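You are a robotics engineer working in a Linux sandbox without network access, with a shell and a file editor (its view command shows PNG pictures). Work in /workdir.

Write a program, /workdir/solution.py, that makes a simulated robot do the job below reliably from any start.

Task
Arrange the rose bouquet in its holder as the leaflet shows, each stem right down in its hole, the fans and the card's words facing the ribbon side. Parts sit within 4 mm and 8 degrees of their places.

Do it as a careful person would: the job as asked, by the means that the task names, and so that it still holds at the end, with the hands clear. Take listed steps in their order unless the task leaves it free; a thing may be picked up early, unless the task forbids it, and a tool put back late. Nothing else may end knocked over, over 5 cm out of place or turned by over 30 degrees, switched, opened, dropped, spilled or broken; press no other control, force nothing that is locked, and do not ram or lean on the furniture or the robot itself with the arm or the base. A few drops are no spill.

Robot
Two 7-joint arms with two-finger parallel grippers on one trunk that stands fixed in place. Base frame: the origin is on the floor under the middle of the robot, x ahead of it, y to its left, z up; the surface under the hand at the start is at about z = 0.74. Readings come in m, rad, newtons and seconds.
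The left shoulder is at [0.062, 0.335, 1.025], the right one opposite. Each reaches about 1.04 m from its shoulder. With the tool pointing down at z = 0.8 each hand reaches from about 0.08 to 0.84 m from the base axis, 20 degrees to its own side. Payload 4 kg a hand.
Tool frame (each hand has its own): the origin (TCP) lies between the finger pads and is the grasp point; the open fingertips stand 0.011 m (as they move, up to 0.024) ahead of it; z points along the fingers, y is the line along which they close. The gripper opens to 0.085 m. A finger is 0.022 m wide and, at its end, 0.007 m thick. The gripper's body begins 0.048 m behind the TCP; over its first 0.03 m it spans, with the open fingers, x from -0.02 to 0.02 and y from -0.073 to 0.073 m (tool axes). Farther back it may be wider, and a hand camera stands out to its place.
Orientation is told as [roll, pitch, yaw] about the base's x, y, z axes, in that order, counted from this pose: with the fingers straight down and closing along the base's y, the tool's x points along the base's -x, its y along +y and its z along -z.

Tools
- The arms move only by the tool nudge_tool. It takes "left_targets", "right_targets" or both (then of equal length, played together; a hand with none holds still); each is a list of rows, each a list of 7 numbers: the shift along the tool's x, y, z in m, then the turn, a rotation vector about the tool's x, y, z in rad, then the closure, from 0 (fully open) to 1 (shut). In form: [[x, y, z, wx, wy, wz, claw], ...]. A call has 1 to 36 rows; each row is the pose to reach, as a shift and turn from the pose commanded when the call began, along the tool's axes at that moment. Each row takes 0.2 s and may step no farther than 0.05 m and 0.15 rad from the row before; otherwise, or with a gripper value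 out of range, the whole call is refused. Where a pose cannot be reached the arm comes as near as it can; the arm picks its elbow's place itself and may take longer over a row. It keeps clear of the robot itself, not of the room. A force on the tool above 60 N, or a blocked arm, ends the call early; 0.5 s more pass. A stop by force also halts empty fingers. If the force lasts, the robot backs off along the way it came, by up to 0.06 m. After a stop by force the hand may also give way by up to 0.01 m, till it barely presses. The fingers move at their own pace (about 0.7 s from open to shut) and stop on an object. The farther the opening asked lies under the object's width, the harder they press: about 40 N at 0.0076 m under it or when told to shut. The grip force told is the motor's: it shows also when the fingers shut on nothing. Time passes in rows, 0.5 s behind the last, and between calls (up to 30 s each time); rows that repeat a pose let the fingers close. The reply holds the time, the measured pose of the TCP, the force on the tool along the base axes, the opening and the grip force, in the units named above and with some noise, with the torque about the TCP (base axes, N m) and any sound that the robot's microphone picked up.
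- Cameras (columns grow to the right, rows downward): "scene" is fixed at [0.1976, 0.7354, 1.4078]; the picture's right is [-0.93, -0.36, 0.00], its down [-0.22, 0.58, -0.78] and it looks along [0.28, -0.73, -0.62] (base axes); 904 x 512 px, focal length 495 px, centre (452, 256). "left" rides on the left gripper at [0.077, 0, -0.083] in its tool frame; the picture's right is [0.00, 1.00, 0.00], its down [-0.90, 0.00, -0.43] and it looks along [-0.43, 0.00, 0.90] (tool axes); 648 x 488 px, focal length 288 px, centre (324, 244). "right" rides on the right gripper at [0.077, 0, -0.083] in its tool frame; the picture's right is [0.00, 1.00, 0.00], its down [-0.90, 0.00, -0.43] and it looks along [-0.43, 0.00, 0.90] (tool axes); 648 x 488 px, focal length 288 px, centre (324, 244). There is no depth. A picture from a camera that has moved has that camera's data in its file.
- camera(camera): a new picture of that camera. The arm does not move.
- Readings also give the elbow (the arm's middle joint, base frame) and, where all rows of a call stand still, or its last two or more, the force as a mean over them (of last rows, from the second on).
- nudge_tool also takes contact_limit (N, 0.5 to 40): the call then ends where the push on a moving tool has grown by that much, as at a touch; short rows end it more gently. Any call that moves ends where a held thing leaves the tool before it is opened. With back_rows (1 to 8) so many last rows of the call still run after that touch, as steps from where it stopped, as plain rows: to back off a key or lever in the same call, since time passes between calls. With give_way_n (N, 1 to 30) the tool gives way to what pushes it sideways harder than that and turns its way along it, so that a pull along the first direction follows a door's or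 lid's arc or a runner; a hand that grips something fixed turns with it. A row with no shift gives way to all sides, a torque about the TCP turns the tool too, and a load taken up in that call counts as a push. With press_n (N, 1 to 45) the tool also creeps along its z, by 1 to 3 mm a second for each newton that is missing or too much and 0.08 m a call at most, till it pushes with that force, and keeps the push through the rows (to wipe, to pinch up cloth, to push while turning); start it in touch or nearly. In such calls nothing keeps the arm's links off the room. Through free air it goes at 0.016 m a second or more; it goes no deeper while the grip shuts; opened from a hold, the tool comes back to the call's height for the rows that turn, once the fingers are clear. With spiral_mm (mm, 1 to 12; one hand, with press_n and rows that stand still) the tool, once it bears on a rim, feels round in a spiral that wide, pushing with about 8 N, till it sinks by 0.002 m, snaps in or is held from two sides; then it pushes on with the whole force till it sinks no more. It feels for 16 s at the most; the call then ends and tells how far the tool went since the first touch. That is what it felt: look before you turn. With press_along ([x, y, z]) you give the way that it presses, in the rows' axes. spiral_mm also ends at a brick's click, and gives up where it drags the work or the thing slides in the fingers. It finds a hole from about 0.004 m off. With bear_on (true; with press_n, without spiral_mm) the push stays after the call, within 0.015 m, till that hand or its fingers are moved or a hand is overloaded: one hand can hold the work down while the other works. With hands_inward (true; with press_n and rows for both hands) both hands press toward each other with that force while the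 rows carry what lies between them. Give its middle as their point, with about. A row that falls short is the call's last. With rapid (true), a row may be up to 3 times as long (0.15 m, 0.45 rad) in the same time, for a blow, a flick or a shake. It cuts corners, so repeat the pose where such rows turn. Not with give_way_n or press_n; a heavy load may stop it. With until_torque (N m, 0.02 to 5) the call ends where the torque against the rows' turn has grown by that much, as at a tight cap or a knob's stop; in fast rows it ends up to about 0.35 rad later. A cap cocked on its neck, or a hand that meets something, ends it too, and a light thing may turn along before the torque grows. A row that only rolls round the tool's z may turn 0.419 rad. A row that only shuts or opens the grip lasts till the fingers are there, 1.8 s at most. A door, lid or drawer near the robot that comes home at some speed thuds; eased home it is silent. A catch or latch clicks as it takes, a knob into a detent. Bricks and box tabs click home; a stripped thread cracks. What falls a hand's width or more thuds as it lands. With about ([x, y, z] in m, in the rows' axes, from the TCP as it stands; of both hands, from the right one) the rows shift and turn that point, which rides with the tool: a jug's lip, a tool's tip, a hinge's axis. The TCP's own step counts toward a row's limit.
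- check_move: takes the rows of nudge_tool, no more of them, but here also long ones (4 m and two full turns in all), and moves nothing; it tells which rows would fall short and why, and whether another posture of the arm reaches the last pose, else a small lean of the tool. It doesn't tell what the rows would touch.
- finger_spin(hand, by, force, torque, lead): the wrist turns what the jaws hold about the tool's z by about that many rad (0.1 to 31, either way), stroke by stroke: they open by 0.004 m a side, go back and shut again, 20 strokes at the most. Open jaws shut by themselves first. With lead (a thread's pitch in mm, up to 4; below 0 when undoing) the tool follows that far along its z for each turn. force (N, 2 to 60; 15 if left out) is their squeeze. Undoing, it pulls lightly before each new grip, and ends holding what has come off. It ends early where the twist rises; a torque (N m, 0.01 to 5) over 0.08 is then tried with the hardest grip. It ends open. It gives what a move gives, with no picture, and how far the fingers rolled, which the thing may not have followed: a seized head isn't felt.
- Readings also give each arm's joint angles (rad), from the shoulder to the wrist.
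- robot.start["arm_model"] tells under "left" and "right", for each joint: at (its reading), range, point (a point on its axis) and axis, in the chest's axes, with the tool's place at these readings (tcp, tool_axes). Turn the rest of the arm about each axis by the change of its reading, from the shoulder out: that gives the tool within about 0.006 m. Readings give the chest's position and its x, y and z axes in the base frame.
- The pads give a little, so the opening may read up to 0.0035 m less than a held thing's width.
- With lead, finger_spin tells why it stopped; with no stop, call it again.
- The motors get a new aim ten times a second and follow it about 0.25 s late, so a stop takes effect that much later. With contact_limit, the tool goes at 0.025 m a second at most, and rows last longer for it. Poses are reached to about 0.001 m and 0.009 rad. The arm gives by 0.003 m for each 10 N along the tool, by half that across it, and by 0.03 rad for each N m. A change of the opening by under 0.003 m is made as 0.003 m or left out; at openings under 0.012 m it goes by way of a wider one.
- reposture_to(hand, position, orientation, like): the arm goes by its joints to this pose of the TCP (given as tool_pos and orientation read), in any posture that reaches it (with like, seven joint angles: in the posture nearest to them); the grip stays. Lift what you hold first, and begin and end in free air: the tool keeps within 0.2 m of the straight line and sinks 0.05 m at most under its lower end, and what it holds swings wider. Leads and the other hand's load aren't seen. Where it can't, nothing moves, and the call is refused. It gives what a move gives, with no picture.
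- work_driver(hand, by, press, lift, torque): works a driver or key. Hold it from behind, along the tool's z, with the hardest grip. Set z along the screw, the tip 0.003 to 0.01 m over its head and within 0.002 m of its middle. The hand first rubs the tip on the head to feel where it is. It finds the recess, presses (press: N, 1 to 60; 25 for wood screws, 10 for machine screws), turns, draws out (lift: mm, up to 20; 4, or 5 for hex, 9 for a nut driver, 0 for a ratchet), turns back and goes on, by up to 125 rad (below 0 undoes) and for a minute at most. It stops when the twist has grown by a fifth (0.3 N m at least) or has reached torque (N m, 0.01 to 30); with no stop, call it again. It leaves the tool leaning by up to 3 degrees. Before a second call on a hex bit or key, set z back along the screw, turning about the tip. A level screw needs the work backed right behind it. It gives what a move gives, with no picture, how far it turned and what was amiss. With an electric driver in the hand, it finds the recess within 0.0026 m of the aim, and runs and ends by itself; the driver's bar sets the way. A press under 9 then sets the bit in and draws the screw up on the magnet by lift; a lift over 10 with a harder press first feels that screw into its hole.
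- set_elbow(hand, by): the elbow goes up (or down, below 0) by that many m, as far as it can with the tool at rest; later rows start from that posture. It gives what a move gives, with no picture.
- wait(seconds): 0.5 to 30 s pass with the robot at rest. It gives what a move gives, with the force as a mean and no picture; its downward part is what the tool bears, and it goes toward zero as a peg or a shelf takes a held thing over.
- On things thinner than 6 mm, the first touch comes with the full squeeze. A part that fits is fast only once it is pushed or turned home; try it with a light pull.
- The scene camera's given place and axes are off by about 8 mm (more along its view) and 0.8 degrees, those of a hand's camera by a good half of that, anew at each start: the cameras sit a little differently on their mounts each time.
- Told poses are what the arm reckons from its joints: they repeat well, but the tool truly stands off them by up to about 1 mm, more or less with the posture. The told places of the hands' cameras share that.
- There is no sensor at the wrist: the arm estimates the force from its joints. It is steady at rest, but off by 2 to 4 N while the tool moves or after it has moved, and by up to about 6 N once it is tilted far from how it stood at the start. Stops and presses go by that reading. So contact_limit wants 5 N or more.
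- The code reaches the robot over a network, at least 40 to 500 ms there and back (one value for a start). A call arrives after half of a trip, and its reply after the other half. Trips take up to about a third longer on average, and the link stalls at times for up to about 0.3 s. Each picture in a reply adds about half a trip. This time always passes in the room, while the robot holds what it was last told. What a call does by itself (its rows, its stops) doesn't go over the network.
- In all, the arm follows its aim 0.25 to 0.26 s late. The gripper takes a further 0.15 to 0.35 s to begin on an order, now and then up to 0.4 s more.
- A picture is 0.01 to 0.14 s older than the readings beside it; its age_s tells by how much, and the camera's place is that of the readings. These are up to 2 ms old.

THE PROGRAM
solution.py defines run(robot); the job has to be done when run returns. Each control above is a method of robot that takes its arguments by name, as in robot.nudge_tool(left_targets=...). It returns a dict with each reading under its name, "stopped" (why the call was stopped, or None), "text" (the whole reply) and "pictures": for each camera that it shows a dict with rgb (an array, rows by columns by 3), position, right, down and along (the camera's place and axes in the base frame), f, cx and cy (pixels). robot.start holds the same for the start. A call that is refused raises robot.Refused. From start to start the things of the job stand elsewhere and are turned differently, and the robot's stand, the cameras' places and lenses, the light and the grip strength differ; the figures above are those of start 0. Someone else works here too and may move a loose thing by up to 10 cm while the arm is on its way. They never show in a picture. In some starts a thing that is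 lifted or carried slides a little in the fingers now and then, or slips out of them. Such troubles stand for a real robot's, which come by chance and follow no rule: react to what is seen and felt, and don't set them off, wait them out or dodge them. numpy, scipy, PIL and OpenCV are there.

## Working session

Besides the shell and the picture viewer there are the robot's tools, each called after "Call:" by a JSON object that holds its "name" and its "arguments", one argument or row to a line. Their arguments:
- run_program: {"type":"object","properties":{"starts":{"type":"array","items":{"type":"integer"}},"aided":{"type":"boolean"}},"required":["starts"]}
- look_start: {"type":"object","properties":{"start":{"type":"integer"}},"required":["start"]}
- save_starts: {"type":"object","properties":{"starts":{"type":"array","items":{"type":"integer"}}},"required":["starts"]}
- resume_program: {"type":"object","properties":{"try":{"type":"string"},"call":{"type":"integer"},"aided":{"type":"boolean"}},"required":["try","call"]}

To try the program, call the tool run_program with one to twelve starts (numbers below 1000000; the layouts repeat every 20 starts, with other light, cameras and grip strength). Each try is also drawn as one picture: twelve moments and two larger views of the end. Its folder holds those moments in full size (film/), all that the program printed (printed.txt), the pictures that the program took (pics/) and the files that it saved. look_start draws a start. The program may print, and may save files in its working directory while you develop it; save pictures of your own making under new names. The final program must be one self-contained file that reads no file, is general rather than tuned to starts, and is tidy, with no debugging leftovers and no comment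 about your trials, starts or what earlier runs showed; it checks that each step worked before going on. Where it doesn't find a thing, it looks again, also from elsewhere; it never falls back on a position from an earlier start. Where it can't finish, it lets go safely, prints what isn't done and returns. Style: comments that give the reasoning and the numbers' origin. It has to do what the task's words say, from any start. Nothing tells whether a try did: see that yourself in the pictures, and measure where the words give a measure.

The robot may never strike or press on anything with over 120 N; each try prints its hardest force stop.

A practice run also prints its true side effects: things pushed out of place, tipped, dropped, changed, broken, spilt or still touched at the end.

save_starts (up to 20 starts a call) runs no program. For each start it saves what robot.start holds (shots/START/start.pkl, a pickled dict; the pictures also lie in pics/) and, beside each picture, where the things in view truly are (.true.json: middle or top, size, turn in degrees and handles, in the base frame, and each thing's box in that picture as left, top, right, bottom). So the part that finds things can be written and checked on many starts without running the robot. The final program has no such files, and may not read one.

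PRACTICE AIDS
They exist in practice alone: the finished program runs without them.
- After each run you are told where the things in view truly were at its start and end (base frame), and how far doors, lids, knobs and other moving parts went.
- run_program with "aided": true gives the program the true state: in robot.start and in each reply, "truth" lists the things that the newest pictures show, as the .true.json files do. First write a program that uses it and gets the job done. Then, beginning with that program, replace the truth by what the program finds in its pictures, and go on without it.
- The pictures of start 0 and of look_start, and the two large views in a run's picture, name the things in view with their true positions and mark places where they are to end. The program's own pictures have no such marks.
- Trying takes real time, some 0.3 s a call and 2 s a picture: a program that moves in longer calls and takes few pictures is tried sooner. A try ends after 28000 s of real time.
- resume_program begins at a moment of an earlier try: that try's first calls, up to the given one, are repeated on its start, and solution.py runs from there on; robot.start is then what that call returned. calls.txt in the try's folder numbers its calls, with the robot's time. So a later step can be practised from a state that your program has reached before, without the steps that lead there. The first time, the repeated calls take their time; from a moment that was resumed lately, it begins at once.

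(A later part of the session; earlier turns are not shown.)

```bash
cd /workdir && sed -n 268,400p src/d_things.py; sed -n 1,218p src/e_survey.py
```

```text
# The table's origin is its near right corner. Walls stand behind it and on its right.
TABLE_DEPTH, TABLE_WIDTH = 0.825, 1.55
TABLE_TOP = Kind("table", [Solid.box((0, TABLE_DEPTH), (0, TABLE_WIDTH), (-0.2, 0)),
                           Solid.box((TABLE_DEPTH, 1.5), (-1, 2), (-0.2, 2)), Solid.box((-1, 1.5), (-1, 0.01), (-0.2, 2))],
                 [Mark("wood", np.sign(inside), points) for inside in (0.008, -0.008) for points in
                  (lattice(inside, np.linspace(0.05, 1.2, 20), 0), lattice(np.linspace(0.05, 0.6, 20), inside, 0))],
                 set(), 0.6 * Y)


# ----------------------------------------------------------------------------------------------
# The leaflet's arrangement
# ----------------------------------------------------------------------------------------------

@dataclass(eq=False)
class Slot:
    """The place of one part in the holder."""
    step: int
    name: str
    kind: Kind
    mouth: np.ndarray      # in the holder's frame: a hole's mouth, or the middle of a strip's top
    depth: float = 0.0     # of the hole
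    foam: "Slot" = None    # the slot of the strip that the hole is in
    part: Thing = None
    in_rack: bool = False  # a hole of the rack, in the rack's frame, for a part that is in the way


FOAM_DEPTH, SOCKET_DEPTH, RACK_DEPTH = 0.036, 0.030, 0.022      # as felt with a stem


def arrangement():
    """The slots in the leaflet's order. Within its step for the back row the roses come first: the
    hand could not reach down to them beside the taller sprigs."""
    tops = {kind: np.array([0, BAYS[kind], HOLDER_FLOOR + kind.size]) for kind in STRIPS}
    slots = [Slot(step, kind.name, kind, tops[kind]) for step, kind in enumerate(STRIPS)]
    rows = {LOW: ("front", [(3, PINK), (3, WHITE), (3, PINK)]),
            MEDIUM: ("middle", [(4, RED), (4, WHITE), (4, WHITE), (4, RED)]),
            TALL: ("back", [(6, EUCALYPTUS), (5, RED), (7, CARD), (5, RED), (6, EUCALYPTUS)])}
    for foam, (row, parts) in rows.items():
        for number, (x, (step, kind)) in enumerate(zip(STRIP_HOLES[foam], parts), 1):
            slots.append(Slot(step, f"{kind.name} in hole {number} of the {row} row", kind, tops[foam] + x * X,
                              FOAM_DEPTH, slots[STRIPS.index(foam)]))
    slots += [Slot(8, f"fan in socket {number}", FAN, socket, SOCKET_DEPTH) for number, socket in enumerate(SOCKETS, 1)]
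    return sorted(slots, key=lambda slot: slot.step)


# ----------------------------------------------------------------------------------------------
# Finding the things in a set of pictures
# ----------------------------------------------------------------------------------------------

WOOD_TINT = np.array([0.18, -0.28])      # the table's log(red / green) and log(blue / green) in white light
NEUTRAL = 128                            # evidence is kept in bytes, from 0 (against) to 255 (for)
STEM_AXES = np.array([frame(way) for way in sphere(1500)])      # 5 degrees apart


def ramp(values, zero, one):
    return np.clip((values - zero) / (one - zero), 0, 1)


def tints(view):
    """log(red / green), log(blue / green) and the brightness: the first two don't change in a shadow."""
    light = cv2.GaussianBlur(view.rgb.astype(np.float32), (0, 0), 0.7) + 4
    red, green, blue = cv2.split(np.log(light))
    return red - green - view.arm.cast[0], blue - green - view.arm.cast[1], light.max(2)


def balance(arm, views):
    """Finds the camera's colour cast from the table, which fills most of each picture."""
    arm.cast, found = np.zeros(2, np.float32), []
    for view in views:
        red, blue, bright = (part[:280] for part in tints(view))
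        wood = (red > 0.05) & (red < 0.45) & (blue < -0.13) & (blue > -0.7) & (bright > 100) & (bright < 245)
        if wood.sum() > 5000:
            found.append([np.median(red[wood]), np.median(blue[wood])])
    if found:
        arm.cast = (np.median(found, 0) - WOOD_TINT).astype(np.float32)


def cover(view, solids, margin):
    """The pixels that the solids cover, and a margin round them."""
    mask, to_camera = np.zeros(view.rgb.shape[:2], np.uint8), inverse(view.place)
    for solid in solids:
        points = solid.skin(max(solid.half.min() * 0.7, solid.half.max() / 6) if solid.is_round else 0.06)
        points = points[carry(to_camera, points)[:, 2] > 0.02]
        if len(points) > 2:
            cv2.fillConvexPoly(mask, cv2.convexHull(np.round(view.project(points)).astype(np.int32)), 1)
    return cv2.dilate(mask, np.ones((2 * margin + 1,) * 2, np.uint8)) > 0


def colour_evidence(view):
    """For each colour a map of what each pixel says about a thing of that colour being in line with it.

    Bare wood speaks against it. Another colour does so only weakly, since that may be a thing in front.
    """
    red, blue, bright = tints(view)
    lit = ramp(bright, 14, 30)
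    pale = ramp(np.abs(red - 0.03), 0.13, 0.08) * ramp(blue, -0.19, -0.11) * ramp(bright, 30, 50)
    green = ramp(red, 0.06, -0.16) * ramp(blue, -0.1, -0.2) * lit
    shares = {
        "green": green,
        "sage": green * ramp(blue, -0.52, -0.36),
        "red": ramp(red, 0.8, 1.4) * lit,
        "crimson": ramp(red, 0.3, 0.5) * ramp(blue, -0.4, -0.25) * lit,
        "pink": ramp(blue - 0.15 * red, -0.12, 0) * ramp(red, 0.06, 0.16) * ramp(red, 1.1, 0.8) * ramp(bright, 35, 55),
        "white": pale,
        "gold": ramp(blue + red, -0.22, -0.5) * ramp(red, -0.08, 0.02) * lit,
    }
    wood = ramp(red, 0, 0.1) * ramp(red, 0.55, 0.4) * ramp(blue, -0.1, -0.17) * ramp(bright, 25, 45)
    against = np.maximum(wood, 0.3)
    maps = {colour: share - (1 - share) * against for colour, share in shares.items()}
    maps["wood"] = 2 * ramp(blue - red, -0.26, -0.36) * wood - np.maximum(wood, ramp(blue - red, -0.36, -0.26))
    pine = np.log(bright) - 2 * blue             # the rails are lighter and yellower than their board
    maps["pine"] = wood * np.clip(3 * (pine - cv2.blur(pine * wood, (45, 45)) / (cv2.blur(wood, (45, 45)) + 1e-3)), -1, 1)
    hidden = cover(view, view.robot_parts, 7)
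    return {colour: (NEUTRAL + 127 * layer * ~hidden).astype(np.uint8) for colour, layer in maps.items()}


def change_evidence(views):
    """For pictures from a camera that stood still: maps of what is in one of them and not in most others."""
    logs = np.log(np.array([cv2.GaussianBlur(view.rgb, (0, 0), 0.6) for view in views], np.float32) + 12)
    changes = logs - np.median(logs, 0)
    changes -= np.median(changes[:, ::8, ::8], (1, 2), keepdims=True)      # the exposure may differ
    return [{"change": (255 * ramp(length(change), 0.1, 0.45)).astype(np.uint8)} for change in changes]


class Survey:
    """Pictures of one state of the table. A thing is where its marks meet their colours in all of them."""

    def __init__(self, views, maps=None):
        self.views = views
        self.maps = maps or [colour_evidence(view) for view in views]
        self.blurred = {}
        self.random = np.random.default_rng(0)

    def of(self, thing, solids):
        """The part of the survey that has a free sight of the thing past these solids."""
        chosen = [n for n, view in enumerate(self.views) if view.sees(thing.middle, solids)]
        return Survey([self.views[n] for n in chosen], [self.maps[n] for n in chosen])

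    def confine(self, table):
        """Leaves only what is seen against the table: walls and floor are as pale as a white rose."""
        top = Solid.box((0.004, TABLE_DEPTH - 0.01), (0.01, TABLE_WIDTH - 0.01), (0, 0.001)).at(table.place)
        self.blurred = {}
        for view, maps in zip(self.views, self.maps):
            beyond = ~cover(view, [top], 0)
            for layer in maps.values():
                layer[beyond] = NEUTRAL

    def explain(self, solids, colours, margin=2, hides_wood=False):
        """Takes what a known thing shows out of the evidence, so that nothing else is built on it."""
        self.blurred = {}
        for view, maps in zip(self.views, self.maps):
            mask = np.flatnonzero(cover(view, solids, margin))
            for colour, layer in maps.items():
                part = layer.ravel()[mask]
                known = NEUTRAL if colour in colours else np.maximum(part, NEUTRAL)
                layer.ravel()[mask] = known if hides_wood else np.where(part < 50, part, known)

    def sample(self, colour, blur, points, lowest=0):
        """The evidence of each view at the points (two leading axes), from -1 to 1."""
        points, votes = points.astype(np.float32), np.full((len(self.views),) + points.shape[:2], NEUTRAL, np.uint8)
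        probes = points.reshape(-1, 3)[::points.size // 300 + 1]
        for number, view in enumerate(self.views):
            if view.shows(probes).any():
                key = number, colour, blur, lowest
                if key not in self.blurred:
                    self.blurred[key] = cv2.GaussianBlur(np.maximum(self.maps[number][colour], lowest), (0, 0), blur)
                votes[number] = cv2.remap(self.blurred[key], view.project(points), None, cv2.INTER_LINEAR, borderValue=NEUTRAL)
        return (votes.astype(np.float32) - NEUTRAL) / 127

    def votes(self, mark, blur, places):
        """What each view says of each point of a mark, at each pose. A flat mark seen edge on tells nothing."""
        votes = self.sample(mark.colour, blur, carry(places, mark.points))
        if mark.flat:
            sights = unit(np.array([view.eye for view in self.views])[:, None] - carry(places, mark.points.mean(0)))
            votes *= ramp(np.abs((sights * places[:, :3, 1]).sum(-1, keepdims=True)), 0.08, 0.35)
        return votes

    def rate(self, marks, blur, places):
        """How well each pose suits a thing with these marks: the sum of the views' votes."""
        return np.concatenate([sum(mark.weight * self.votes(mark, blur, part).mean(2).sum(0) for mark in marks)
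                               for part in np.array_split(places, len(places) // 1500 + 1)]) / sum(abs(mark.weight) for mark in marks)

    def agreement(self, marks, place):
        """How far the pixels that say anything about the thing are for it, from -1 to 1."""
        votes = [mark.weight * self.votes(mark, 0.3, place[None]) for mark in marks]
        said = sum(np.abs(vote).mean((1, 2)).sum() + 0.3 * abs(mark.weight) for mark, vote in zip(marks, votes))
        return float(sum(vote.mean((1, 2)).sum() for vote in votes) / said)

    def refine(self, kind, place, shift, twist, marks=None, about=None):
        """Climbs from a pose to the best one near by. `shift` and `twist` are the first steps along
        and about the base's axes; a zero keeps that freedom fixed."""
        marks, about = marks or kind.marks, kind.middle if about is None else about
        spread = np.diag(np.r_[np.ones(3) * shift, np.ones(3) * twist])
        for blur in [2.5] * 4 + [1] * 7:
            steps = self.random.normal(size=(100, 6)) @ spread
            steps[0] = 0
            pivot = carry(place, about)
            places = pose(pivot + steps[:, :3], turn(steps[:, 3:])) @ shifted(place, -pivot)
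            best = steps[np.argsort(self.rate(marks, blur, places))[-12:]]
            step = best.mean(0)
            place = pose(pivot + step[:3], turn(step[3:])) @ shifted(place, -pivot)
            sizes, ways = np.linalg.eigh(0.35 * spread.T @ spread + 0.65 * best.T @ best / len(best))
            spread = (ways * np.sqrt(np.maximum(sizes, 0))).T
        return Thing(kind, place, self.agreement(marks[:kind.telling], place))

    def best_of(self, fits, marks=None):
        if not fits:
            return None
        ratings = self.rate(marks or fits[0].kind.marks, 1, np.array([fit.place for fit in fits]))
        # What is seen often gathers many votes even if it only half fits, so the score counts too.
        return fits[np.argmax([max(rating, 0.01) * fit.score * abs(fit.score) for rating, fit in zip(ratings, fits)])]

    def peaks(self, colour, heights, blur, apart, count):
        """The points within the arms' reach where most pictures agree on a colour. Votes against
        count little here: they would drown thin things."""
        points = lattice(np.arange(0.2, 0.88, 0.007), np.arange(-0.8, 0.72, 0.007), heights)
        strength = np.concatenate([self.sample(colour, blur, part[None], 90).sum(0)[0]
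                                   for part in np.array_split(points, len(points) // 20000 + 1)])
        points, strength, found = points[strength > 0], strength[strength > 0], []
        while len(points) and len(found) < count:
            found.append(points[np.argmax(strength)])
            keep = length(points - found[-1]) > apart
            points, strength = points[keep], strength[keep]
        return np.reshape(found, (-1, 3))

    def find_level(self, kind, spots, yaws, blur, tries=4):
        """The best fit of a thing that stands level, from a search over these spots and turns."""
        if not len(spots):
            return None
        places = pose(spots[:, None], turn(np.outer(yaws, Z))).reshape(-1, 4, 4)
        coarse = [replace(mark, points=mark.points[::len(mark.points) // 20 + 1]) for mark in kind.marks]
        ratings, fits = self.rate(coarse, blur, places), []
        for _ in range(tries):
            best = places[np.argmax(ratings)]
            fits.append(self.refine(kind, best, [0.006, 0.006, 0], [0, 0, 0.05]))
            ratings[(length(places[:, :3, 3] - best[:3, 3]) < 0.03) & (places[:, :3, 0] @ best[:3, 0] > 0.9)] = -np.inf
        return self.best_of(fits)

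    def stood(self, thing, holes):
        """The thing fitted anew with its tip in the hole under it, or None if it can't be standing in one."""
        gaps = length(holes + thing.kind.middle - thing.middle)
        if gaps.min() > 0.022:
            return None
        place = pose(holes[np.argmin(gaps)], frame(Z, thing.place[:3, 0]))
        return replace(self.refine(thing.kind, place, 0, [0.03, 0.03, 0.05], about=0 * Z), standing=True)

    def directions(self, thing, marks, heads=()):
        """Poses of a flower round its middle, and their ratings. Its stem can't run into the table
        or through one of the other heads."""
        places = pose(thing.middle - STEM_AXES @ thing.kind.middle, STEM_AXES)
        ratings = self.rate(marks, 1.5, places) - 20 * (places[:, 2, 3] < TABLE - 0.006)
        for head in heads:
            ratings -= 5 * (length(carry(places, np.outer([0.02, 0.04, 0.06], Z)) - head).min(1) < 0.016)
        return places, ratings

    def slide(self, thing):
        """The best pose along the thing's own axis, with either end first."""
        flips = [thing.place, thing.place @ pose(thing.kind.size * Z, turn(np.pi * X))]
        places = np.vstack([flip @ pose(np.outer(np.arange(-0.09, 0.09, 0.003), Z)) for flip in flips])
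        return places[np.argmax(self.rate(thing.kind.marks, 1.5, places))]
```

```bash
cd /workdir && cat src/h_plan.py
```

```text
# ----------------------------------------------------------------------------------------------
# Choosing the part, the arm and the grip
# ----------------------------------------------------------------------------------------------

APPROACH = 0.06       # the fingers come and go along their own line over this distance
HOVER = 0.03          # a part begins its way down this far over what stands round its place
EASY = 1.2            # a plan of this cost is taken without a search for a better one
DETOUR = 2.5          # the cost of laying a flower down and gripping it anew


@dataclass(eq=False)
class Visit:
    """The tool's pose at a thing, with the straight ways to it and away from it."""
    tool: np.ndarray
    way_in: np.ndarray     # from that pose to where the way in begins
    way_out: np.ndarray
    posture: np.ndarray    # where the way in begins
    cost: float


@dataclass(eq=False)
class Plan:
    arm: Arm
    part: Thing
    grip: Grip
    pick: Visit
    slot: Slot             # None if the part is only to be laid down where it can be gripped better
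    cost: float


def skin_gaps(skins, tools, solids, enough):
    return np.min([clearance(carry(tools, skin), solids, enough) for skin in skins], 0)


def assess(arm, tools, way_in, way_out, opening, solids):
    """What it costs to visit each of these poses, and the postures to begin with. Poses that are out
    of reach, or that leave too little room, cost infinitely much."""
    costs, postures = np.zeros(len(tools)), np.zeros((len(tools), 7))
    ways = [np.broadcast_to(way, (len(tools), 3)) for way in (way_in, way_out)]
    wrists = carry(tools, -0.31 * Z)
    chosen = np.flatnonzero((tools[:, 2, 2] < -0.15) & (length(wrists - arm.shoulder) < 0.74))
    near = [solid for solid in solids if len(chosen) and solid.distance(tools[chosen, :3, 3]).min() < 0.42]
    # The fingers need 1 mm and would like 6; the hand, farther from what was looked at, 5 and 15.
    for skins, least, ample in ((finger_skins(opening), 0.001, 0.006), (HAND_SKINS, 0.005, 0.015)):
        gaps = np.full(len(tools), ample)
        for shift in [0 * ways[0]] + [share * way for way in ways for share in (0.15, 0.4, 0.7, 1)]:
            if len(chosen):
                gaps[chosen] = np.minimum(gaps[chosen], skin_gaps(skins, shifted(tools, shift)[chosen], near, ample))
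                chosen = chosen[gaps[chosen] > least]
        costs += 1.5 * ((ample - gaps) / (ample - least)) ** 2
    if len(chosen):
        postures[chosen], reached = arm.solve(shifted(tools, ways[0])[chosen])
        chosen = chosen[reached]
    angles = postures.copy()
    for shift in (0 * ways[0], ways[1]):
        if len(chosen):
            ends, reached = arm.converge(shifted(tools, shift)[chosen], angles[chosen], 10)
            room = clearance(arm.link_points(ends), solids, 0.1) - LINK_RADIUS
            sound = reached & (room > 0.01) & (np.abs(ends - angles[chosen]).max(1) < 0.7)
            angles[chosen] = ends
            # A wrist that is nearly straight, or an elbow, makes the joints race in a straight move.
            costs[chosen] += ramp(np.abs(ends[:, 5]), 0.5, 0.15) + 0.3 * ramp(ends[:, 3], 0.7, 0.4)
            chosen = chosen[sound]
    costs += 0.1 * np.abs(postures[:, 4]) + 0.03 * np.abs(postures[:, 6]) + 0.5 * (postures[:, 5] < 0)
    return np.where(np.isin(np.arange(len(tools)), chosen), costs, np.inf), postures


def best_visits(arm, grips, tools, way_in, way_out, openings, solids, surcharge=0.0):
    """The best visit with each grip, of its row of tool poses. A way of None leads along the fingers."""
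    visits = {}
    ways = [-APPROACH * tools[..., :3, 2] if way is None else np.broadcast_to(way, tools.shape[:2] + (3,))
            for way in (way_in, way_out)]
    for opening in sorted(set(openings)):
        rows = np.flatnonzero(np.equal(openings, opening))
        costs, postures = assess(arm, tools[rows].reshape(-1, 4, 4), *(way[rows].reshape(-1, 3) for way in ways), opening, solids)
        costs = costs.reshape(len(rows), -1) + np.broadcast_to(surcharge, tools.shape[:2])[rows]
        for row, cost, posture in zip(rows, costs, postures.reshape(len(rows), -1, 7)):
            best = np.argmin(cost)
            if np.isfinite(cost[best]):
                visits[grips[row]] = Visit(tools[row, best], ways[0][row, best], ways[1][row, best], posture[best], cost[best])
    return visits


def way_up(part, solids):
    """The shift that takes the part out from among its neighbours, and a cost for brushing them."""
    if part.standing or part.kind in STRIPS:
        return 0.07 * Z, 0.0
    shifts = 0.07 * unit([Z + lean * heading(azimuth) for lean in (0, 0.5, 1) for azimuth in np.arange(8) * np.pi / 4])
    skin = np.vstack([solid.skin(0.006) for solid in part.solids()])
    points = skin + shifts[:, None, None] * np.linspace(0.15, 1, 7)[:, None, None]
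    costs = 100 * (0.003 - clearance(points, solids, 0.003)).mean(1) + 4 * length(shifts[:, :2])
    return shifts[np.argmin(costs)], costs.min()


class Planner:
    def __init__(self, cell):
        self.cell, self.scene = cell, cell.scene
        self.failures = []     # tool poses at which a pick came to nothing
        self.slack = 0.0       # by how much the hand may nudge other flowers aside in a pick

    def picks(self, arm, part, grips):
        yielding = [other for other in self.scene.loose if other is not part and other.kind not in STRIPS]
        solids = self.scene.solids(part, *yielding) + [solid.grown(-self.slack) for other in yielding for solid in other.solids()]
        if not part.standing and part.kind not in STRIPS:
            # What the part lies on may not be known, so the fingers stay above its lowest point.
            lowest = min(solid.skin(0.01)[:, 2].min() for solid in part.solids())
            solids.append(Solid.rod(0.03, [*part.middle[:2], TABLE - 0.01], [*part.middle[:2], lowest - 0.004]))
        lift, brush = way_up(part, solids)
        tools = part.place @ spun(np.array(part.kind.turns)) @ np.array([grip.place for grip in grips])[:, None]
        surcharge = np.full(tools.shape[:2], brush)
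        for failure in self.failures:
            alike = np.einsum("...ij,ij->...", tools[..., :3, 1:3], failure[:3, 1:3]) / 2
            surcharge += ramp(alike, 0.85, 1) * (length(tools[..., :3, 3] - failure[:3, 3]) < 0.015)
        return best_visits(arm, grips, tools, None, lift, [grip.opening for grip in grips], solids, surcharge)

    def seats(self, arm, slot, grips, holds):
        """Visits to a slot, for the part held in these ways."""
        goal, solids = self.scene.goal(slot), self.scene.solids()
        turns = np.arange(8) * np.pi / 4 if slot.in_rack else np.array(slot.kind.turns)
        tools = goal @ spun(turns) @ inverse(np.array(holds))[:, None]
        lowest = goal[2, 3] - (0 if slot.depth else slot.kind.size)
        tops = [part.place[2, 3] + part.kind.size for part in self.scene.parts()
                if part.kind in ROSES and part.standing and length(part.middle - goal[:3, 3]) < 0.2]
        rise = max(tops + [TABLE + 0.075, lowest + slot.depth]) + HOVER - lowest
        return best_visits(arm, grips, tools, rise * Z, None, [grip.release for grip in grips], solids)

    def nearer_first(self, point):
        return sorted((self.cell.left, self.cell.right), key=lambda arm: length(arm.shoulder - point))

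    def direct(self, parts, slots, arms=None):
        """The best way to take one of the parts straight to one of the slots, or None."""
        best, seats = None, {}
        for part in parts:
            for arm in arms or self.nearer_first(part.middle):
                if best and best.cost < EASY:
                    return best
                grips = [grip for grip in part.kind.grips if grip.final]
                picks = self.picks(arm, part, grips)
                for slot in slots:
                    if not picks or slot.kind is not part.kind:
                        continue
                    if (arm, slot) not in seats:
                        seats[arm, slot] = self.seats(arm, slot, grips, [inverse(grip.place) for grip in grips])
                    for grip in picks.keys() & seats[arm, slot].keys():
                        # A row is best filled from its middle, so that one side is always free.
                        cost = grip.cost + picks[grip].cost + seats[arm, slot][grip].cost + 5 * abs(slot.mouth[0])
                        if not best or cost < best.cost:
                            best = Plan(arm, part, grip, picks[grip], slot, cost)
        return best

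    def beds(self, arm, kind, grip, hold, near):
        """Visits that put a part down on the open table, each with the pose that it then lies in."""
        table, holder = self.scene.table, self.scene.holder
        spots = carry(table.place, lattice(np.arange(0.11, 0.6, 0.03), np.arange(0.16, 1.4, 0.03), 0))
        things = self.scene.solids(table) + table.solids()[1:] + [Solid.rod(0.17, *carry(holder.place, np.outer([0, 0.1], Z)))]
        rooms = clearance(spots[:, None] + 0.06 * Z, things, 0.15)
        costs = length(spots - near) + 2 * np.abs(length((spots - arm.shoulder)[:, :2]) - 0.5) - 8 * rooms
        solids, skins = self.scene.solids(), [solid.skin(0.02) for solid in kind.solids]
        for _ in range(5 * bool(kind.beds)):
            spot = spots[np.argmin(costs)]
            costs[length(spots - spot) < 0.08] = np.inf
            place = pose(spot) @ spun(np.arctan2(*(arm.shoulder - spot)[1::-1]))
            releases, rests = (place @ np.array([getattr(bed, name) for bed in kind.beds]) for name in ("release", "rest"))
            gaps = skin_gaps(skins, rests, things, 0.04)
            surcharge = [bed.cost for bed in kind.beds] + np.where(gaps > 0.01, 2 * ramp(gaps, 0.04, 0.01), np.inf)
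            tools = shifted(releases[:, None] @ spun(np.array(kind.turns)) @ inverse(hold), 0.002 * Z)
            visits = best_visits(arm, range(len(tools)), tools, 0.05 * Z, None, [grip.release] * len(tools), solids, surcharge[:, None])
            for number in sorted(visits, key=lambda number: visits[number].cost)[:3]:
                yield visits[number], Thing(kind, rests[number])

    def bed(self, arm, near):
        """The best of these for the load: one from which it can go straight to its slot."""
        kind, best = arm.load.kind, (np.inf, None, None)
        slots = [slot for slot in self.scene.open_slots() if slot.kind is kind]
        for visit, part in self.beds(arm, kind, arm.grip, arm.hold, near):
            onward = self.direct([part], [slot for slot in slots if slot.step == slots[0].step])
            best = min(best, (visit.cost + (onward.cost if onward else 10), visit, part), key=lambda option: option[0])
            if best[0] < DETOUR + 1:
                break
        return best[1:]

    def detour(self, part):
        """The best way to move a part to where it can be gripped better, or is out of the way; or None."""
        if not part.kind.beds:
            plan = self.direct([part], self.scene.parking(part.kind))
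            return plan and replace(plan, cost=plan.cost + DETOUR)
        plans = [Plan(arm, part, grip, pick, None, grip.cost + pick.cost + DETOUR * (1 + part.laid) + 2 * rank)
                 for rank, arm in enumerate(self.nearer_first(part.middle - 0.1 * Y))
                 for grip, pick in self.picks(arm, part, part.kind.grips).items()]
        best = None
        # A flower that is held from its top can't be laid flat.
        for plan in sorted(plans, key=lambda plan: plan.cost + 2 * (part.kind not in STRIPS and abs(plan.grip.place[2, 2]) > 0.8))[:8]:
            if not best or plan.cost < best.cost - 0.5:
                visit, _ = next(self.beds(plan.arm, part.kind, plan.grip, inverse(plan.grip.place), part.middle), (None, None))
                if visit and (not best or plan.cost + visit.cost < best.cost):
                    best = replace(plan, cost=plan.cost + visit.cost)
        return best

    def choose(self, parts, slots):
        """The next move toward filling one of the slots with one of the parts, or None."""
        def gap(other):
            return clearance(np.vstack([solid.skin(0.02) for part in parts for solid in part.solids()])[None], other.solids(), 1)[0]

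        plan = None
        for self.slack in (0, 0.004, 0.009) if parts else ():
            plan = self.direct(sorted(parts, key=lambda part: not part.standing), slots)
            if not plan or plan.cost > DETOUR + 1:
                detours = [self.detour(part) for part in parts if part.kind.beds]
                plan = min(filter(None, [plan] + detours), key=lambda plan: plan.cost, default=None)
            if not plan:
                # None of them can be gripped, so what is nearest to them is taken away.
                others = [other for other in self.scene.loose if other not in parts and other.laid < 2 and gap(other) < 0.08]
                plan = next(filter(None, map(self.detour, sorted(others, key=gap))), None)
            if plan:
                break
        self.slack = 0.0
        return plan

    def station(self, arm, watcher, raised):
        """Where to show the load to the other hand's camera, with nothing between them: four tool poses
        a quarter turn apart, the posture for the first of them, and the watcher's posture."""
        kind, side, solids = arm.load.kind, np.sign(arm.shoulder[1]), self.scene.solids()
        load = np.vstack([solid.skin(0.02) for solid in arm.load.solids(arm.hold)])
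        swept = [Solid.rod(length(load[:, :2]).max() + 0.02, 0, load[:, 2].max()), Solid.rod(0.09, -0.08, 0.02), Solid.rod(0.125, -0.17, -0.08)]
        swept_skin = np.vstack([solid.skin(0.03) for solid in swept])
        # Well in from the table's edge, which a part that slips out should not roll over.
        ahead = max(self.scene.table.place[0, 3] + 0.13, 0.38) + np.arange(0, 0.13, 0.04)
        heights = TABLE + 0.13 + raised + load[:, 2].max() + np.arange(0, 0.16, 0.025)
        spots = pose(lattice(ahead, side * np.arange(0.1, 0.45, 0.05), heights), TOOL_AT_REST)
        spots = spots[clearance(carry(spots, swept_skin), solids, 0.03) > 0.02]
        costs = 3 * spots[:, 2, 3] + length(spots[:, :2, 3] - [0.46, 0.22 * side])
        for spot in spots[np.argsort(costs)[::9][:20]]:
            tip, target = (carry(spot, carry(arm.hold, along * Z)[2] * Z) for along in (0, min(kind.bare / 2, 0.04)))
            azimuth = np.arctan2(*(watcher.shoulder + 0.2 * X - target)[1::-1])
            blocked = solids + [solid.at(spot) for solid in swept + HAND_SOLIDS[-1:]]
            lookout = self.cell.viewpoint(watcher, target, azimuth, 8 * DEG, 0.25, blocked)
            if lookout is None:
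                continue
            # Seen end on, a slanting stem would hide behind its head: it is shown at 45 degrees to the sight line.
            eye = carry(watcher.forward(lookout)[0][0], CAMERA_PLACE)
            sight = unit((eye - target) * [1, 1, 0])
            wide = length(arm.hold[:2, 3]) + 0.03
            stems = tip + lattice(np.linspace(-wide, wide, 7), 0, [-0.015, 0.01, 0.04]) @ frame(Z, np.cross(Z, sight)).T
            if any(solid.grown(0.005).hides(eye, stems).any() for solid in solids):
                continue
            places = shifted(spot, np.outer([-0.024, -0.008, 0.008, 0.024], np.cross(Z, sight)))
            postures = arm.converge(places, self.cell.resting_posture(arm), 30)[0]
            postures[:, 6] = np.sign(arm.angles[6] or 1) * np.array([3, 1, -1, -3]) * np.pi / 4
            facing = arm.forward(postures[0])[0][0, :3, 0]
            offset = np.arctan2(np.cross(sight, facing)[2], sight @ facing) % (np.pi / 2) - np.pi / 4
            postures[:, 6] += np.clip(offset, -0.4, 0.4) * -np.sign(arm.forward(postures[0])[2][0, 6, 2])
            tools = arm.forward(postures)[0]
            if (length(tools[:, :3, 3] - places[:, :3, 3]) < 0.002).all():
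                return tools, postures[0], lookout
        raise Setback(f"no place to look at the {kind.name} in the hand")
```

```bash
cd /workdir && cat src/i_hands.py src/j_job.py; cat exp/debug.py; cat rp.py
```

```text
# ----------------------------------------------------------------------------------------------
# Handling one part
# ----------------------------------------------------------------------------------------------

TOUCH = 6.0            # N: the force reading wanders by up to 4 N while the arm moves
HOME = 0.005           # a part that is stopped this near the bottom has reached it
BEYOND = 0.010         # one that goes this far past the bottom has missed its place
ENTERED = 0.013        # a stem that is this deep is in its hole, and not just in the rim
CREEP = 0.0012         # per row: a stop comes 0.25 s late, and each further mm pushes with 3 N more


def ring(radius, count):
    return [radius * heading(2 * np.pi * n / count) for n in range(count)]


class Hands:
    def __init__(self, cell, planner):
        self.cell, self.scene, self.planner = cell, cell.scene, planner

    def check_load(self, arm):
        if not arm.holds_something():
            raise Setback(f"the {arm.load.kind.name} is no longer in the {arm.side} hand")

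    def feel(self, arm, goal, last=0.012):
        """Goes straight to a pose, slowly over the last stretch, and stops at a touch. Returns how far short it ends."""
        way = arm.tool[:3, 3] - goal[:3, 3]
        stopped = length(way) > last + 0.002 and arm.glide(shifted(goal, last * unit(way)), 0.004, contact_limit=TOUCH)
        stopped = stopped or arm.glide(goal, 1.5 * CREEP, contact_limit=TOUCH)
        return length(arm.tool[:3, 3] - goal[:3, 3]) if stopped else 0.0

    def pick(self, plan):
        arm, part, grip, visit = plan.arm, plan.part, plan.grip, plan.pick
        arm.set_opening(grip.opening)
        self.cell.travel(arm, visit.posture)
        arm.glide(shifted(visit.tool, visit.way_in))
        if not self.scene.still_there(part, self.cell.snap(arm)):
            part.score = 0
            raise Setback(f"the {part.kind.name} is no longer where it was seen")
        part.score = 0         # whatever happens from here on may shift it
        short = self.feel(arm, visit.tool)
        if short < 0.004:
            arm.glide(shifted(arm.tool, unit(visit.way_in) * 0.001 * (short > 0)))
            arm.set_opening(0)
        if short >= 0.004 or not arm.holds_something() or not 0.45 * grip.width < arm.width < grip.width + 0.004:
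            fault = "the fingers met something on their way to" if short >= 0.004 else f"the fingers shut to {arm.width * 1000:.0f} mm on"
            arm.set_opening(grip.opening)
            arm.glide(shifted(arm.tool, visit.way_in), 0.01)
            self.planner.failures.append(visit.tool)
            raise Setback(f"{fault} the {part.kind.name}")
        self.scene.loose.remove(part)
        arm.load, arm.grip, arm.hold = part, grip, inverse(grip.place)
        arm.glide(shifted(arm.tool, visit.way_out), 0.005)
        self.check_load(arm)

    def gauge_strip(self, arm):
        view = self.cell.snap(arm)
        view.told = inverse(arm.tool) @ view.told
        found = find_held_strip(view, arm.load.kind, inverse(arm.grip.place))
        if not found.certain:
            raise Setback(f"the holes of the {arm.load.kind.name} are not to be seen in the hand")
        arm.hold = found.place

    def gauge_stem(self, arm, raised):
        """Measures how the stem sits in the fingers.

        The other hand's camera stands still while the wrist spins in quarter turns, so its own error
        cancels. The hand steps aside each time: the stem is what differs between the pictures.
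        """
        kind, watcher = arm.load.kind, self.cell.other(arm)
        tools, posture, lookout = self.planner.station(arm, watcher, raised)
        self.cell.travel(arm, posture)
        self.cell.travel(watcher, lookout, make_way=False)
        views = []
        for tool in tools:
            arm.glide(tool)
            self.check_load(arm)
            view = self.cell.snap(watcher)
            view.told = inverse(arm.tool) @ view.told
            views.append(view)
        found = Survey(views, change_evidence(views)).find_held(kind, arm.hold, arm.grip)
        if not found.certain:
            raise Setback(f"the stem of the {kind.name} is not to be seen in the hand")
        arm.hold = found.place

    def let_go(self, arm, visit):
        part, arm.load = arm.load, None
        arm.set_opening(arm.grip.release)
        arm.glide(shifted(arm.tool, visit.way_out), 0.006)
        return part

    def sink(self, arm, slot, down):
        """Lowers the load from just over its slot. Returns how far short of the bottom it is held up."""
        depth = slot.depth or STRIP_DEPTHS[slot.kind]
        touched = (arm.glide(shifted(down, (depth - 0.012) * Z), CREEP, contact_limit=TOUCH)
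                   or arm.glide(shifted(down, -BEYOND * Z), 1.5 * CREEP, contact_limit=TOUCH + 2))
        if touched and HOME < (arm.tool - down)[2, 3] < slot.depth - ENTERED:      # it rubs in its hole
            touched = arm.glide(shifted(down, -BEYOND * Z), CREEP, contact_limit=2 * TOUCH)
        self.check_load(arm)
        return (arm.tool - down)[2, 3] if touched else -np.inf

    def seat(self, arm, slot, visit):
        """Sets the load into its slot. Where it meets the rim, it is lifted and tried a little aside:
        sliding it over the foam would turn it in the fingers."""
        base = self.scene.rack if slot.in_rack else self.scene.holder
        self.cell.travel(arm, visit.posture)
        self.check_load(arm)
        if self.scene.follow(Survey([self.cell.snap(arm)]), base):
            raise Setback(f"the {base.kind.name} is no longer where it was seen")
        place, over = visit.tool @ arm.hold, ((slot.depth or STRIP_DEPTHS[slot.kind]) + 0.007) * Z
        for number, aside in enumerate([0 * Z] + (ring(0.0025, 6) + ring(0.0045, 5) if slot.depth else ring(0.0015, 4))):
            if not slot.depth:
                self.gauge_strip(arm)
            down = shifted(place @ inverse(arm.hold), aside)
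            if not number and self.feel(arm, shifted(down, over), 0) > 0.005:
                break
            arm.glide(shifted(down, over))
            short = self.sink(arm, slot, down)
            # A stem that is well in its hole is let go: pulled out again, it could lift the foam with it.
            if -BEYOND < short < max(HOME, slot.depth - ENTERED):
                arm.glide(shifted(arm.tool, 0.001 * Z))
                return replace(self.let_go(arm, visit), place=place, standing=True, score=1.0)
            arm.glide(shifted(arm.tool, (over - (arm.tool - down)[:3, 3]) * Z), 0.004)
            if short < 0:
                break
        arm.glide(shifted(visit.tool, visit.way_in), 0.005)
        raise Setback(f"the {slot.name} did not go down")

    def lay_down(self, arm, near):
        visit, lying = self.planner.bed(arm, near)
        if not visit:
            raise Setback(f"no place to lay the {arm.load.kind.name} down")
        self.cell.travel(arm, visit.posture)
        self.check_load(arm)
        self.feel(arm, shifted(visit.tool, -0.002 * Z), 0.02)
        return replace(lying, laid=self.let_go(arm, visit).laid)


# ----------------------------------------------------------------------------------------------
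# The job
# ----------------------------------------------------------------------------------------------

MOST_SETBACKS = 25


@dataclass
class Errand:
    """What is to become of the part in the hand."""
    slot: Slot
    origin: np.ndarray
    attempts: int = 0


class Job:
    def __init__(self, robot):
        self.cell = Cell(robot)
        self.scene, self.planner = self.cell.scene, Planner(self.cell)
        self.hands = Hands(self.cell, self.planner)
        self.surveys = 0
        self.survey_due = True
        self.errand = None
        self.inspector = None      # the arm that has measured the holder since it was last touched

    def survey_table(self):
        """Pictures of the whole table, from other sides each time."""
        views, phase = [], 0.2 + 0.4 * self.surveys
        self.surveys += 1
        for arm, middle in ((self.cell.right, [0.49, -0.28, 0.78]), (self.cell.left, [0.46, 0.24, 0.78])):
            own = self.cell.look(arm, overview(np.array(middle), phase))
            if not self.scene.holder:
                calibrate(arm, own)
                balance(arm, own)
            views += own
        self.scene.find_furniture(views)
        self.scene.take_stock(self.scene.survey(views), list(self.scene.loose))
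        self.survey_due = False

    def inspect(self, arm, slot):
        """Measures the holder with the camera of the arm that will fill it, and checks what is in it."""
        for _ in range(3):
            target = carry(self.scene.holder.place, slot.mouth * [0.6, 0.5, 1])
            survey = Survey(self.cell.look(arm, self.cell.round_about(arm, target, 73 * DEG, 0.24, 3)))
            if not self.scene.follow(survey, self.scene.holder):
                break
        seen = self.scene.measure_holes(survey)
        self.inspector = arm
        for filled in self.scene.slots:
            if filled.part and self.scene.check_slot(survey, filled, seen) is False:
                filled.part, self.survey_due = None, True
                raise Setback(f"the {filled.name} is not in its place")

    def look_closely(self, arm, part):
        count, slope = (3, 62 * DEG) if part.standing or part.kind in STRIPS else (4, 58 * DEG)
        target = part.middle if part.standing else carry(part.place, part.kind.middle * 0.7)
        views = self.cell.look(arm, self.cell.round_about(arm, target, slope, 0.25, count))
        survey = self.scene.survey(views)
        if length(self.scene.rack.middle - target) < 0.2:
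            self.scene.follow(survey, self.scene.rack)
        self.scene.take_stock(survey, [other for other in self.scene.loose if length(other.middle - part.middle) < 0.12])
        return [other for other in self.scene.loose if other.certain and length(other.middle - part.middle) < 0.12]

    def next_plan(self):
        """A plan whose part, and whose slot, the acting arm has just seen for itself."""
        seen = {}
        for _ in range(8):
            slots = [slot for slot in self.scene.open_slots() if slot.step == self.scene.open_slots()[0].step]
            parts = [part for part in self.scene.loose if any(slot.kind is part.kind for slot in slots)]
            doubted = [part for part in parts if not part.certain and part not in seen]
            parts = [part for part in parts if part.certain]
            plan = None if doubted else self.planner.choose([part for part in parts if seen.get(part)] or parts, slots)
            if doubted:
                arm = self.planner.nearer_first(doubted[0].middle)[0]
                seen = {doubted[0]: None, **dict.fromkeys(self.look_closely(arm, doubted[0]), arm)}
            elif not plan:
                self.survey_due = True
                raise Setback(f"no part for the {slots[0].name} " + ("can be gripped" if parts else "is to be seen"))
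            elif plan.slot in self.scene.slots and self.inspector is not plan.arm:
                self.inspect(plan.arm, plan.slot)
                seen = dict.fromkeys(self.look_closely(plan.arm, plan.part), plan.arm)
            elif seen.get(plan.part) is not plan.arm:
                seen = dict.fromkeys(self.look_closely(plan.arm, plan.part), plan.arm)
            else:
                return plan
        raise Setback("the parts don't look the same from one look to the next")

    def take_next(self):
        plan = self.next_plan()
        self.errand = Errand(plan.slot, plan.part.middle)
        self.hands.pick(plan)

    def deliver(self, arm):
        """Brings the load to its slot. If that keeps failing it is put down, to be gripped anew."""
        errand, kind = self.errand, arm.load.kind
        self.hands.check_load(arm)
        errand.attempts += 1
        if errand.attempts > 3 and kind.beds:
            errand.slot = None
        slot = errand.slot
        if not slot:
            part = self.hands.lay_down(arm, errand.origin)
        else:
            if self.inspector is not arm and not slot.in_rack:
                self.inspect(arm, slot)
            if slot.depth:
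                self.hands.gauge_stem(arm, 0.04 * (errand.attempts - 1))
            else:
                self.hands.gauge_strip(arm)
            visit = self.planner.seats(arm, slot, [arm.grip], [arm.hold]).get(arm.grip)
            if not visit:
                errand.attempts = 3
                raise Setback(f"the {slot.name} can't be set in as it is held")
            self.inspector = None
            part = self.hands.seat(arm, slot, visit)
        if slot in self.scene.slots:
            slot.part = part
        else:
            self.scene.loose.append(replace(part, laid=part.laid + 1))

    def do(self):
        self.cell.unfold()
        setbacks = 0
        while setbacks < MOST_SETBACKS:
            try:
                loaded = [arm for arm in (self.cell.left, self.cell.right) if arm.load]
                if loaded:
                    self.deliver(loaded[0])
                elif self.survey_due:
                    self.survey_table()
                elif self.scene.open_slots():
                    self.take_next()
                elif not self.inspector:
                    self.inspect(self.planner.nearer_first(self.scene.holder.middle)[0], self.scene.slots[1])
                else:
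                    break
            except Setback as setback:
                print(setback)
                setbacks += 1
                for arm in (self.cell.left, self.cell.right):
                    if arm.load and not arm.holds_something():
                        arm.load, self.inspector, self.survey_due = None, None, True
        for arm in (self.cell.left, self.cell.right):
            self.cell.rest(arm)
        for slot in self.scene.open_slots():
            print(f"Not done: the {slot.name}")


def run(robot):
    Job(robot).do()
# ---- debugging hooks (never part of the final program)
import os,pickle,time,traceback
np.set_printoptions(precision=4,suppress=True,linewidth=200)
_T=open('trace.txt','w',buffering=1); _S={'pics':0,'truth':[],'calls':0,'t':0,'depth':0}; _L=open('log.pkl','wb')
def _log(*a): print('%4d %6.1f'%(_S['calls'],_S['t']),' '*_S['depth'],*a,file=_T)
def _dump(**k): pickle.dump(k,_L); _L.flush()
def _sl(g): return round(np.arctan2(-g.place[0,2],-g.place[2,2])/DEG)
def _state(sc):
    f=lambda t: t and (t.kind.name,t.place.copy(),t.score,t.standing,t.laid)
    return dict(furn=[f(t) for t in (sc.table,sc.leaflet,sc.rack,sc.holder)],loose=[f(t) for t in sc.loose],slots=[(s.mouth.copy(),f(s.part)) for s in sc.slots],stands=[s.place for s in sc.stands])
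def _err(t,place=None):
    place=t.place if place is None else place
    nm=t.kind.name.split(); key={'holder':'holder','rose':'rose','strip':nm[0],'card':'card','sprig':'euc','fan':'fan'}[nm[-1]]
    c=carry(place,{'holder':0.035}.get(key,-t.kind.size/2 if nm[-1]=='strip' else t.kind.size/2)*Z)
    tr=min([x for x in _S['truth'] if key in x['name']],key=lambda x:length(c-x['centre']),default=None)
    tl=np.arccos(min(1,place[2,2]))/DEG
    return f"{t.kind.name[:5]}@{c.round(3)} t{tl:.0f} s{t.score:.2f}"+(f" err{((c-tr['centre'])*1000).round(1)} tt{tr.get('tilt')}" if tr and length(c-tr['centre'])<0.2 else '')
def _wrap(cls,name,before=None,after=None):
    f=getattr(cls,name)
    def g(*a,**k):
        t0=time.process_time()
        if before: _log('>',name,before(*a,**k)); _S['depth']+=1
        try: r=f(*a,**k)
        except Setback as e: _log('! SETBACK',name,e); raise
        finally: _S['depth']-=bool(before)
        if after: _log('<',name,after(r,*a,**k),'[%.1fs]'%(time.process_time()-t0))
        return r
    setattr(cls,name,g)
class _Robot:
    def __init__(s,r): s._r=r; s.start=r.start; s.Refused=r.Refused
    def __getattr__(s,n):
        f=getattr(s._r,n)
        def g(**k):
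            r=f(**k); _S['calls']+=1; _S['t']=r.get('t',_S['t'])
            if n=='camera':
                _S['pics']+=1; _S['last']=r['pictures'][k['camera']]
                for t in r.get('truth') or []:
                    _S['truth']=[o for o in _S['truth'] if not (o['name']==t['name'] and length(np.subtract(o['centre'],t['centre']))<0.02) and o['n']>_S['pics']-24]+[dict(t,n=_S['pics'])]
            return r
        return g
_call=Arm.call
def _c(self,name,**k):
    w=self.width; r=_call(self,name,**k)
    if r or 'contact_limit' in k or abs(w-self.width)>0.0015 or name!='nudge_tool':
        _log('  ',self.side[0],name[:5],k.get('contact_limit',''),self.tool[:3,3],'F',self.read('wrist_force').round(1),'w%.1f g%.0f'%(self.width*1e3,self.read('grasp_force')),(r or '')[:70].replace('the force on the tool changed by as much as','TOUCH'))
    return r
Arm.call=_c
_snap=Cell.snap
def _s(self,arm):
    v=_snap(self,arm); v.n=_S['pics']; v.call=_S['calls']
    _dump(what='snap',n=v.n,call=v.call,side=arm.side,pic={k:x for k,x in _S['last'].items() if k!='rgb'},parts=[(s.place,s.half,s.is_round) for s in v.robot_parts],mount=arm.mount,cast=arm.cast,truth=_S['truth'],tools={a.side:a.tool for a in (self.left,self.right)},q={a.side:a.angles for a in (self.left,self.right)})
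    return v
Cell.snap=_s
def _b(self,survey,wanted,*a):
    _dump(what='stock',call=_S['calls'],views=[v.n for v in survey.views],state=_state(self),wanted=[self.loose.index(p) for p in wanted]); self._old={p:p.place for p in self.loose}
    return f'pics {[v.call for v in survey.views]}'
_wrap(Scene,'take_stock',_b,lambda r,self,survey,wanted,*a:f'{len(self.loose)} loose'+''.join('\n'+' '*20+('' if p in self._old else 'NEW ')+_err(p) for p in self.loose if p not in self._old or p.place is not self._old[p] or not p.certain))
def _b2(self,survey,base):
    _dump(what='holder',call=_S['calls'],views=[v.n for v in survey.views],state=_state(self)); return f'pics {[v.call for v in survey.views]}'
_wrap(Scene,'follow',None,lambda r,self,survey,base:f'{base.kind.name} moved {r} {survey.agreement(self.looks(base).marks,base.place):.2f} '+_b2(self,survey,base))
_wrap(Scene,'measure_holes',None,lambda r,self,*a:_err(self.holder)+' '+' '.join(f'{self.slots.index(s)}:{((s.mouth-n.mouth)[:2]*1e3).round(1)}' for s,n in zip(self.slots,arrangement()) if s in r))
_wrap(Scene,'still_there',None,lambda r,self,part,view:f'{r} {Survey([view]).rate(part.kind.marks[:1],1,part.place[None])[0]:.2f} {_err(part)}')
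def _b3(self,parts,slots):
    _dump(what='choose',call=_S['calls'],state=_state(self.scene),parts=[self.scene.loose.index(p) for p in parts],failures=list(self.failures)); return len(parts)
_wrap(Planner,'choose',_b3,lambda p,*a:p and f"{p.arm.side} {_err(p.part)} slant {_sl(p.grip)} w{p.grip.width} cost {p.cost:.1f} -> {p.slot.name if p.slot else 'LAY'}")
_wrap(Hands,'pick',lambda self,p:f'{p.part.kind.name} {p.pick.tool[:3,3]}')
def _g(r,self,arm,*a):
    d=arm.grip.place@arm.hold
    return f"tip {(d[:3,3]*1e3).round(1)} tilt {(d[:2,2]/DEG).round(1)} "+_err(arm.load,arm.tool@arm.hold)
_wrap(Hands,'gauge_stem',lambda *a:'',_g); _wrap(Hands,'gauge_strip',None,_g)
def _fh(r,self,kind,hold,grip):
    _dump(what='gauge',call=_S['calls'],views=[v.n for v in self.views],told=[v.told for v in self.views],kind=kind.name,hold=hold,grip=grip.place,found=r.place); return f'{r.score:.2f} pics {[v.call for v in self.views]}'
_wrap(Survey,'find_held',None,_fh)
_wrap(Planner,'seats',None,None)
def _sb(self,arm,slot,v):
    return f"{slot.name} goal {self.scene.goal(slot)[:3,3]}"
_wrap(Hands,'seat',_sb)
_wrap(Hands,'let_go',lambda self,arm,v:f"off {((arm.tool-v.tool)[:3,3]*1e3).round(1)} mm")
_wrap(Hands,'lay_down',lambda *a:'',lambda r,*a:_err(r))
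_route=Arm.route
def _r(self,goal,solids):
    w=_route(self,goal,solids)
    if w is None: _log('NO ROUTE',self.side); _dump(what='route',call=_S['calls'],side=self.side,q=self.angles,goal=goal,solids=[(s.place,s.half,s.is_round) for s in solids],width=self.width,load=self.load and self.load.kind.name,hold=self.hold)
    return w
Arm.route=_r
_wrap(Job,'inspect',lambda self,arm,slot:arm.side)
_wrap(Job,'look_closely',lambda self,arm,p:arm.side+' '+_err(p))
_wrap(Job,'survey_table',lambda *a:'')
_print=print
def print(*a,**k):
    if 'file' in k: return _print(*a,**k)
    _log('PRINT',*a); _S['said']=_S.get('said',0)+1
    if not str(a[0]).startswith('Not done'):
        if _S['said']<=12: _print('%d: %s'%(_S['calls'],str(a[0])[:90]))
        if _S['said']>_LIMIT: raise KeyboardInterrupt
    elif not _S.get('nd'): _S['nd']=1; _print(*a,'...')
_LIMIT=8; BEYOND=0.02
_run=run
def run(robot):
    t0=time.time()
    try: _run(_Robot(robot))
    except KeyboardInterrupt: _print('ABORTED')
    except Exception: traceback.print_exc(file=_T); _print(traceback.format_exc()[-700:])
    _print('real',round(time.time()-t0),'cpu',round(time.process_time()),'pics',_S['pics'])
from t7 import *
class Run:
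    def __init__(s,name):
        s.name=name; s.k=int(name.split('start')[1]); s.L=stream(f'/workdir/runs/{name}/log.pkl'); s.snaps={l['call']:l for l in s.L if l['what']=='snap'}
        s.byn={l['n']:l for l in s.snaps.values()}
        s.files=[f for f in sorted(glob.glob(f'/workdir/runs/{name}/pics/*.png')) if not f.split('/')[-1].startswith('000')]
        s.files.sort(key=lambda f:int(f.split('/')[-1].split('_')[0]))
        s.c=Cell(FakeRobot(s.k))
        for l in s.snaps.values(): a=getattr(s.c,l['side']); a.mount,a.cast=l['mount'],l['cast']
    def view(s,l):
        v=View(dict(l['pic'],rgb=cv2.imread(s.files[l['n']-1])[...,::-1].copy()),getattr(s.c,l['side']),[Solid(*p) for p in l['parts']]); v.call=l['call']; v.n=l['n']; v.snap=l; return v
    def views(s,calls): return [s.view(s.snaps[c]) for c in calls]
    def get(s,what,call): return next(l for l in s.L if l['what']==what and l['call']>=call)
    def all(s,what): return [l for l in s.L if l['what']==what]
    def of(s,l): return [s.view(s.byn[n]) for n in l['views']]
    def cell(s,l):
        """the cell in the state of this dump"""
        st=l['state']; sc=s.c.scene=Scene(); f=lambda t: t and Thing(KINDS[t[0]],t[1].copy(),*t[2:])
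        sc.table,sc.leaflet,sc.rack,sc.holder=map(f,st['furn']); sc.loose=[f(t) for t in st['loose']]; sc.stands=[Solid(p,FAN_STAND.half) for p in st['stands']]
        for slot,(m,t) in zip(sc.slots,st['slots']): slot.mouth,slot.part=m.copy(),f(t)
        sn=s.snaps[max(c for c in s.snaps if c<=l['call'])]
        for a in (s.c.left,s.c.right): setq(a,sn['q'][a.side])
        s.truth=sn['truth']
        return s.c
def show(ims,n=3,s=1,f='tmp/a.png'):
    ims=[cv2.resize(i,None,fx=s,fy=s,interpolation=cv2.INTER_AREA if s<1 else cv2.INTER_CUBIC) for i in ims]; ims+=[ims[0]*0]*(-len(ims)%n)
    cv2.imwrite('/workdir/'+f,np.vstack([np.hstack(ims[i:i+n]) for i in range(0,len(ims),n)]))
def desc(t): return f'{t.kind.name[:6]}@{t.middle.round(3)} t{np.arccos(min(1,t.axis[2]))/DEG:.0f} s{t.score:.2f}'
```

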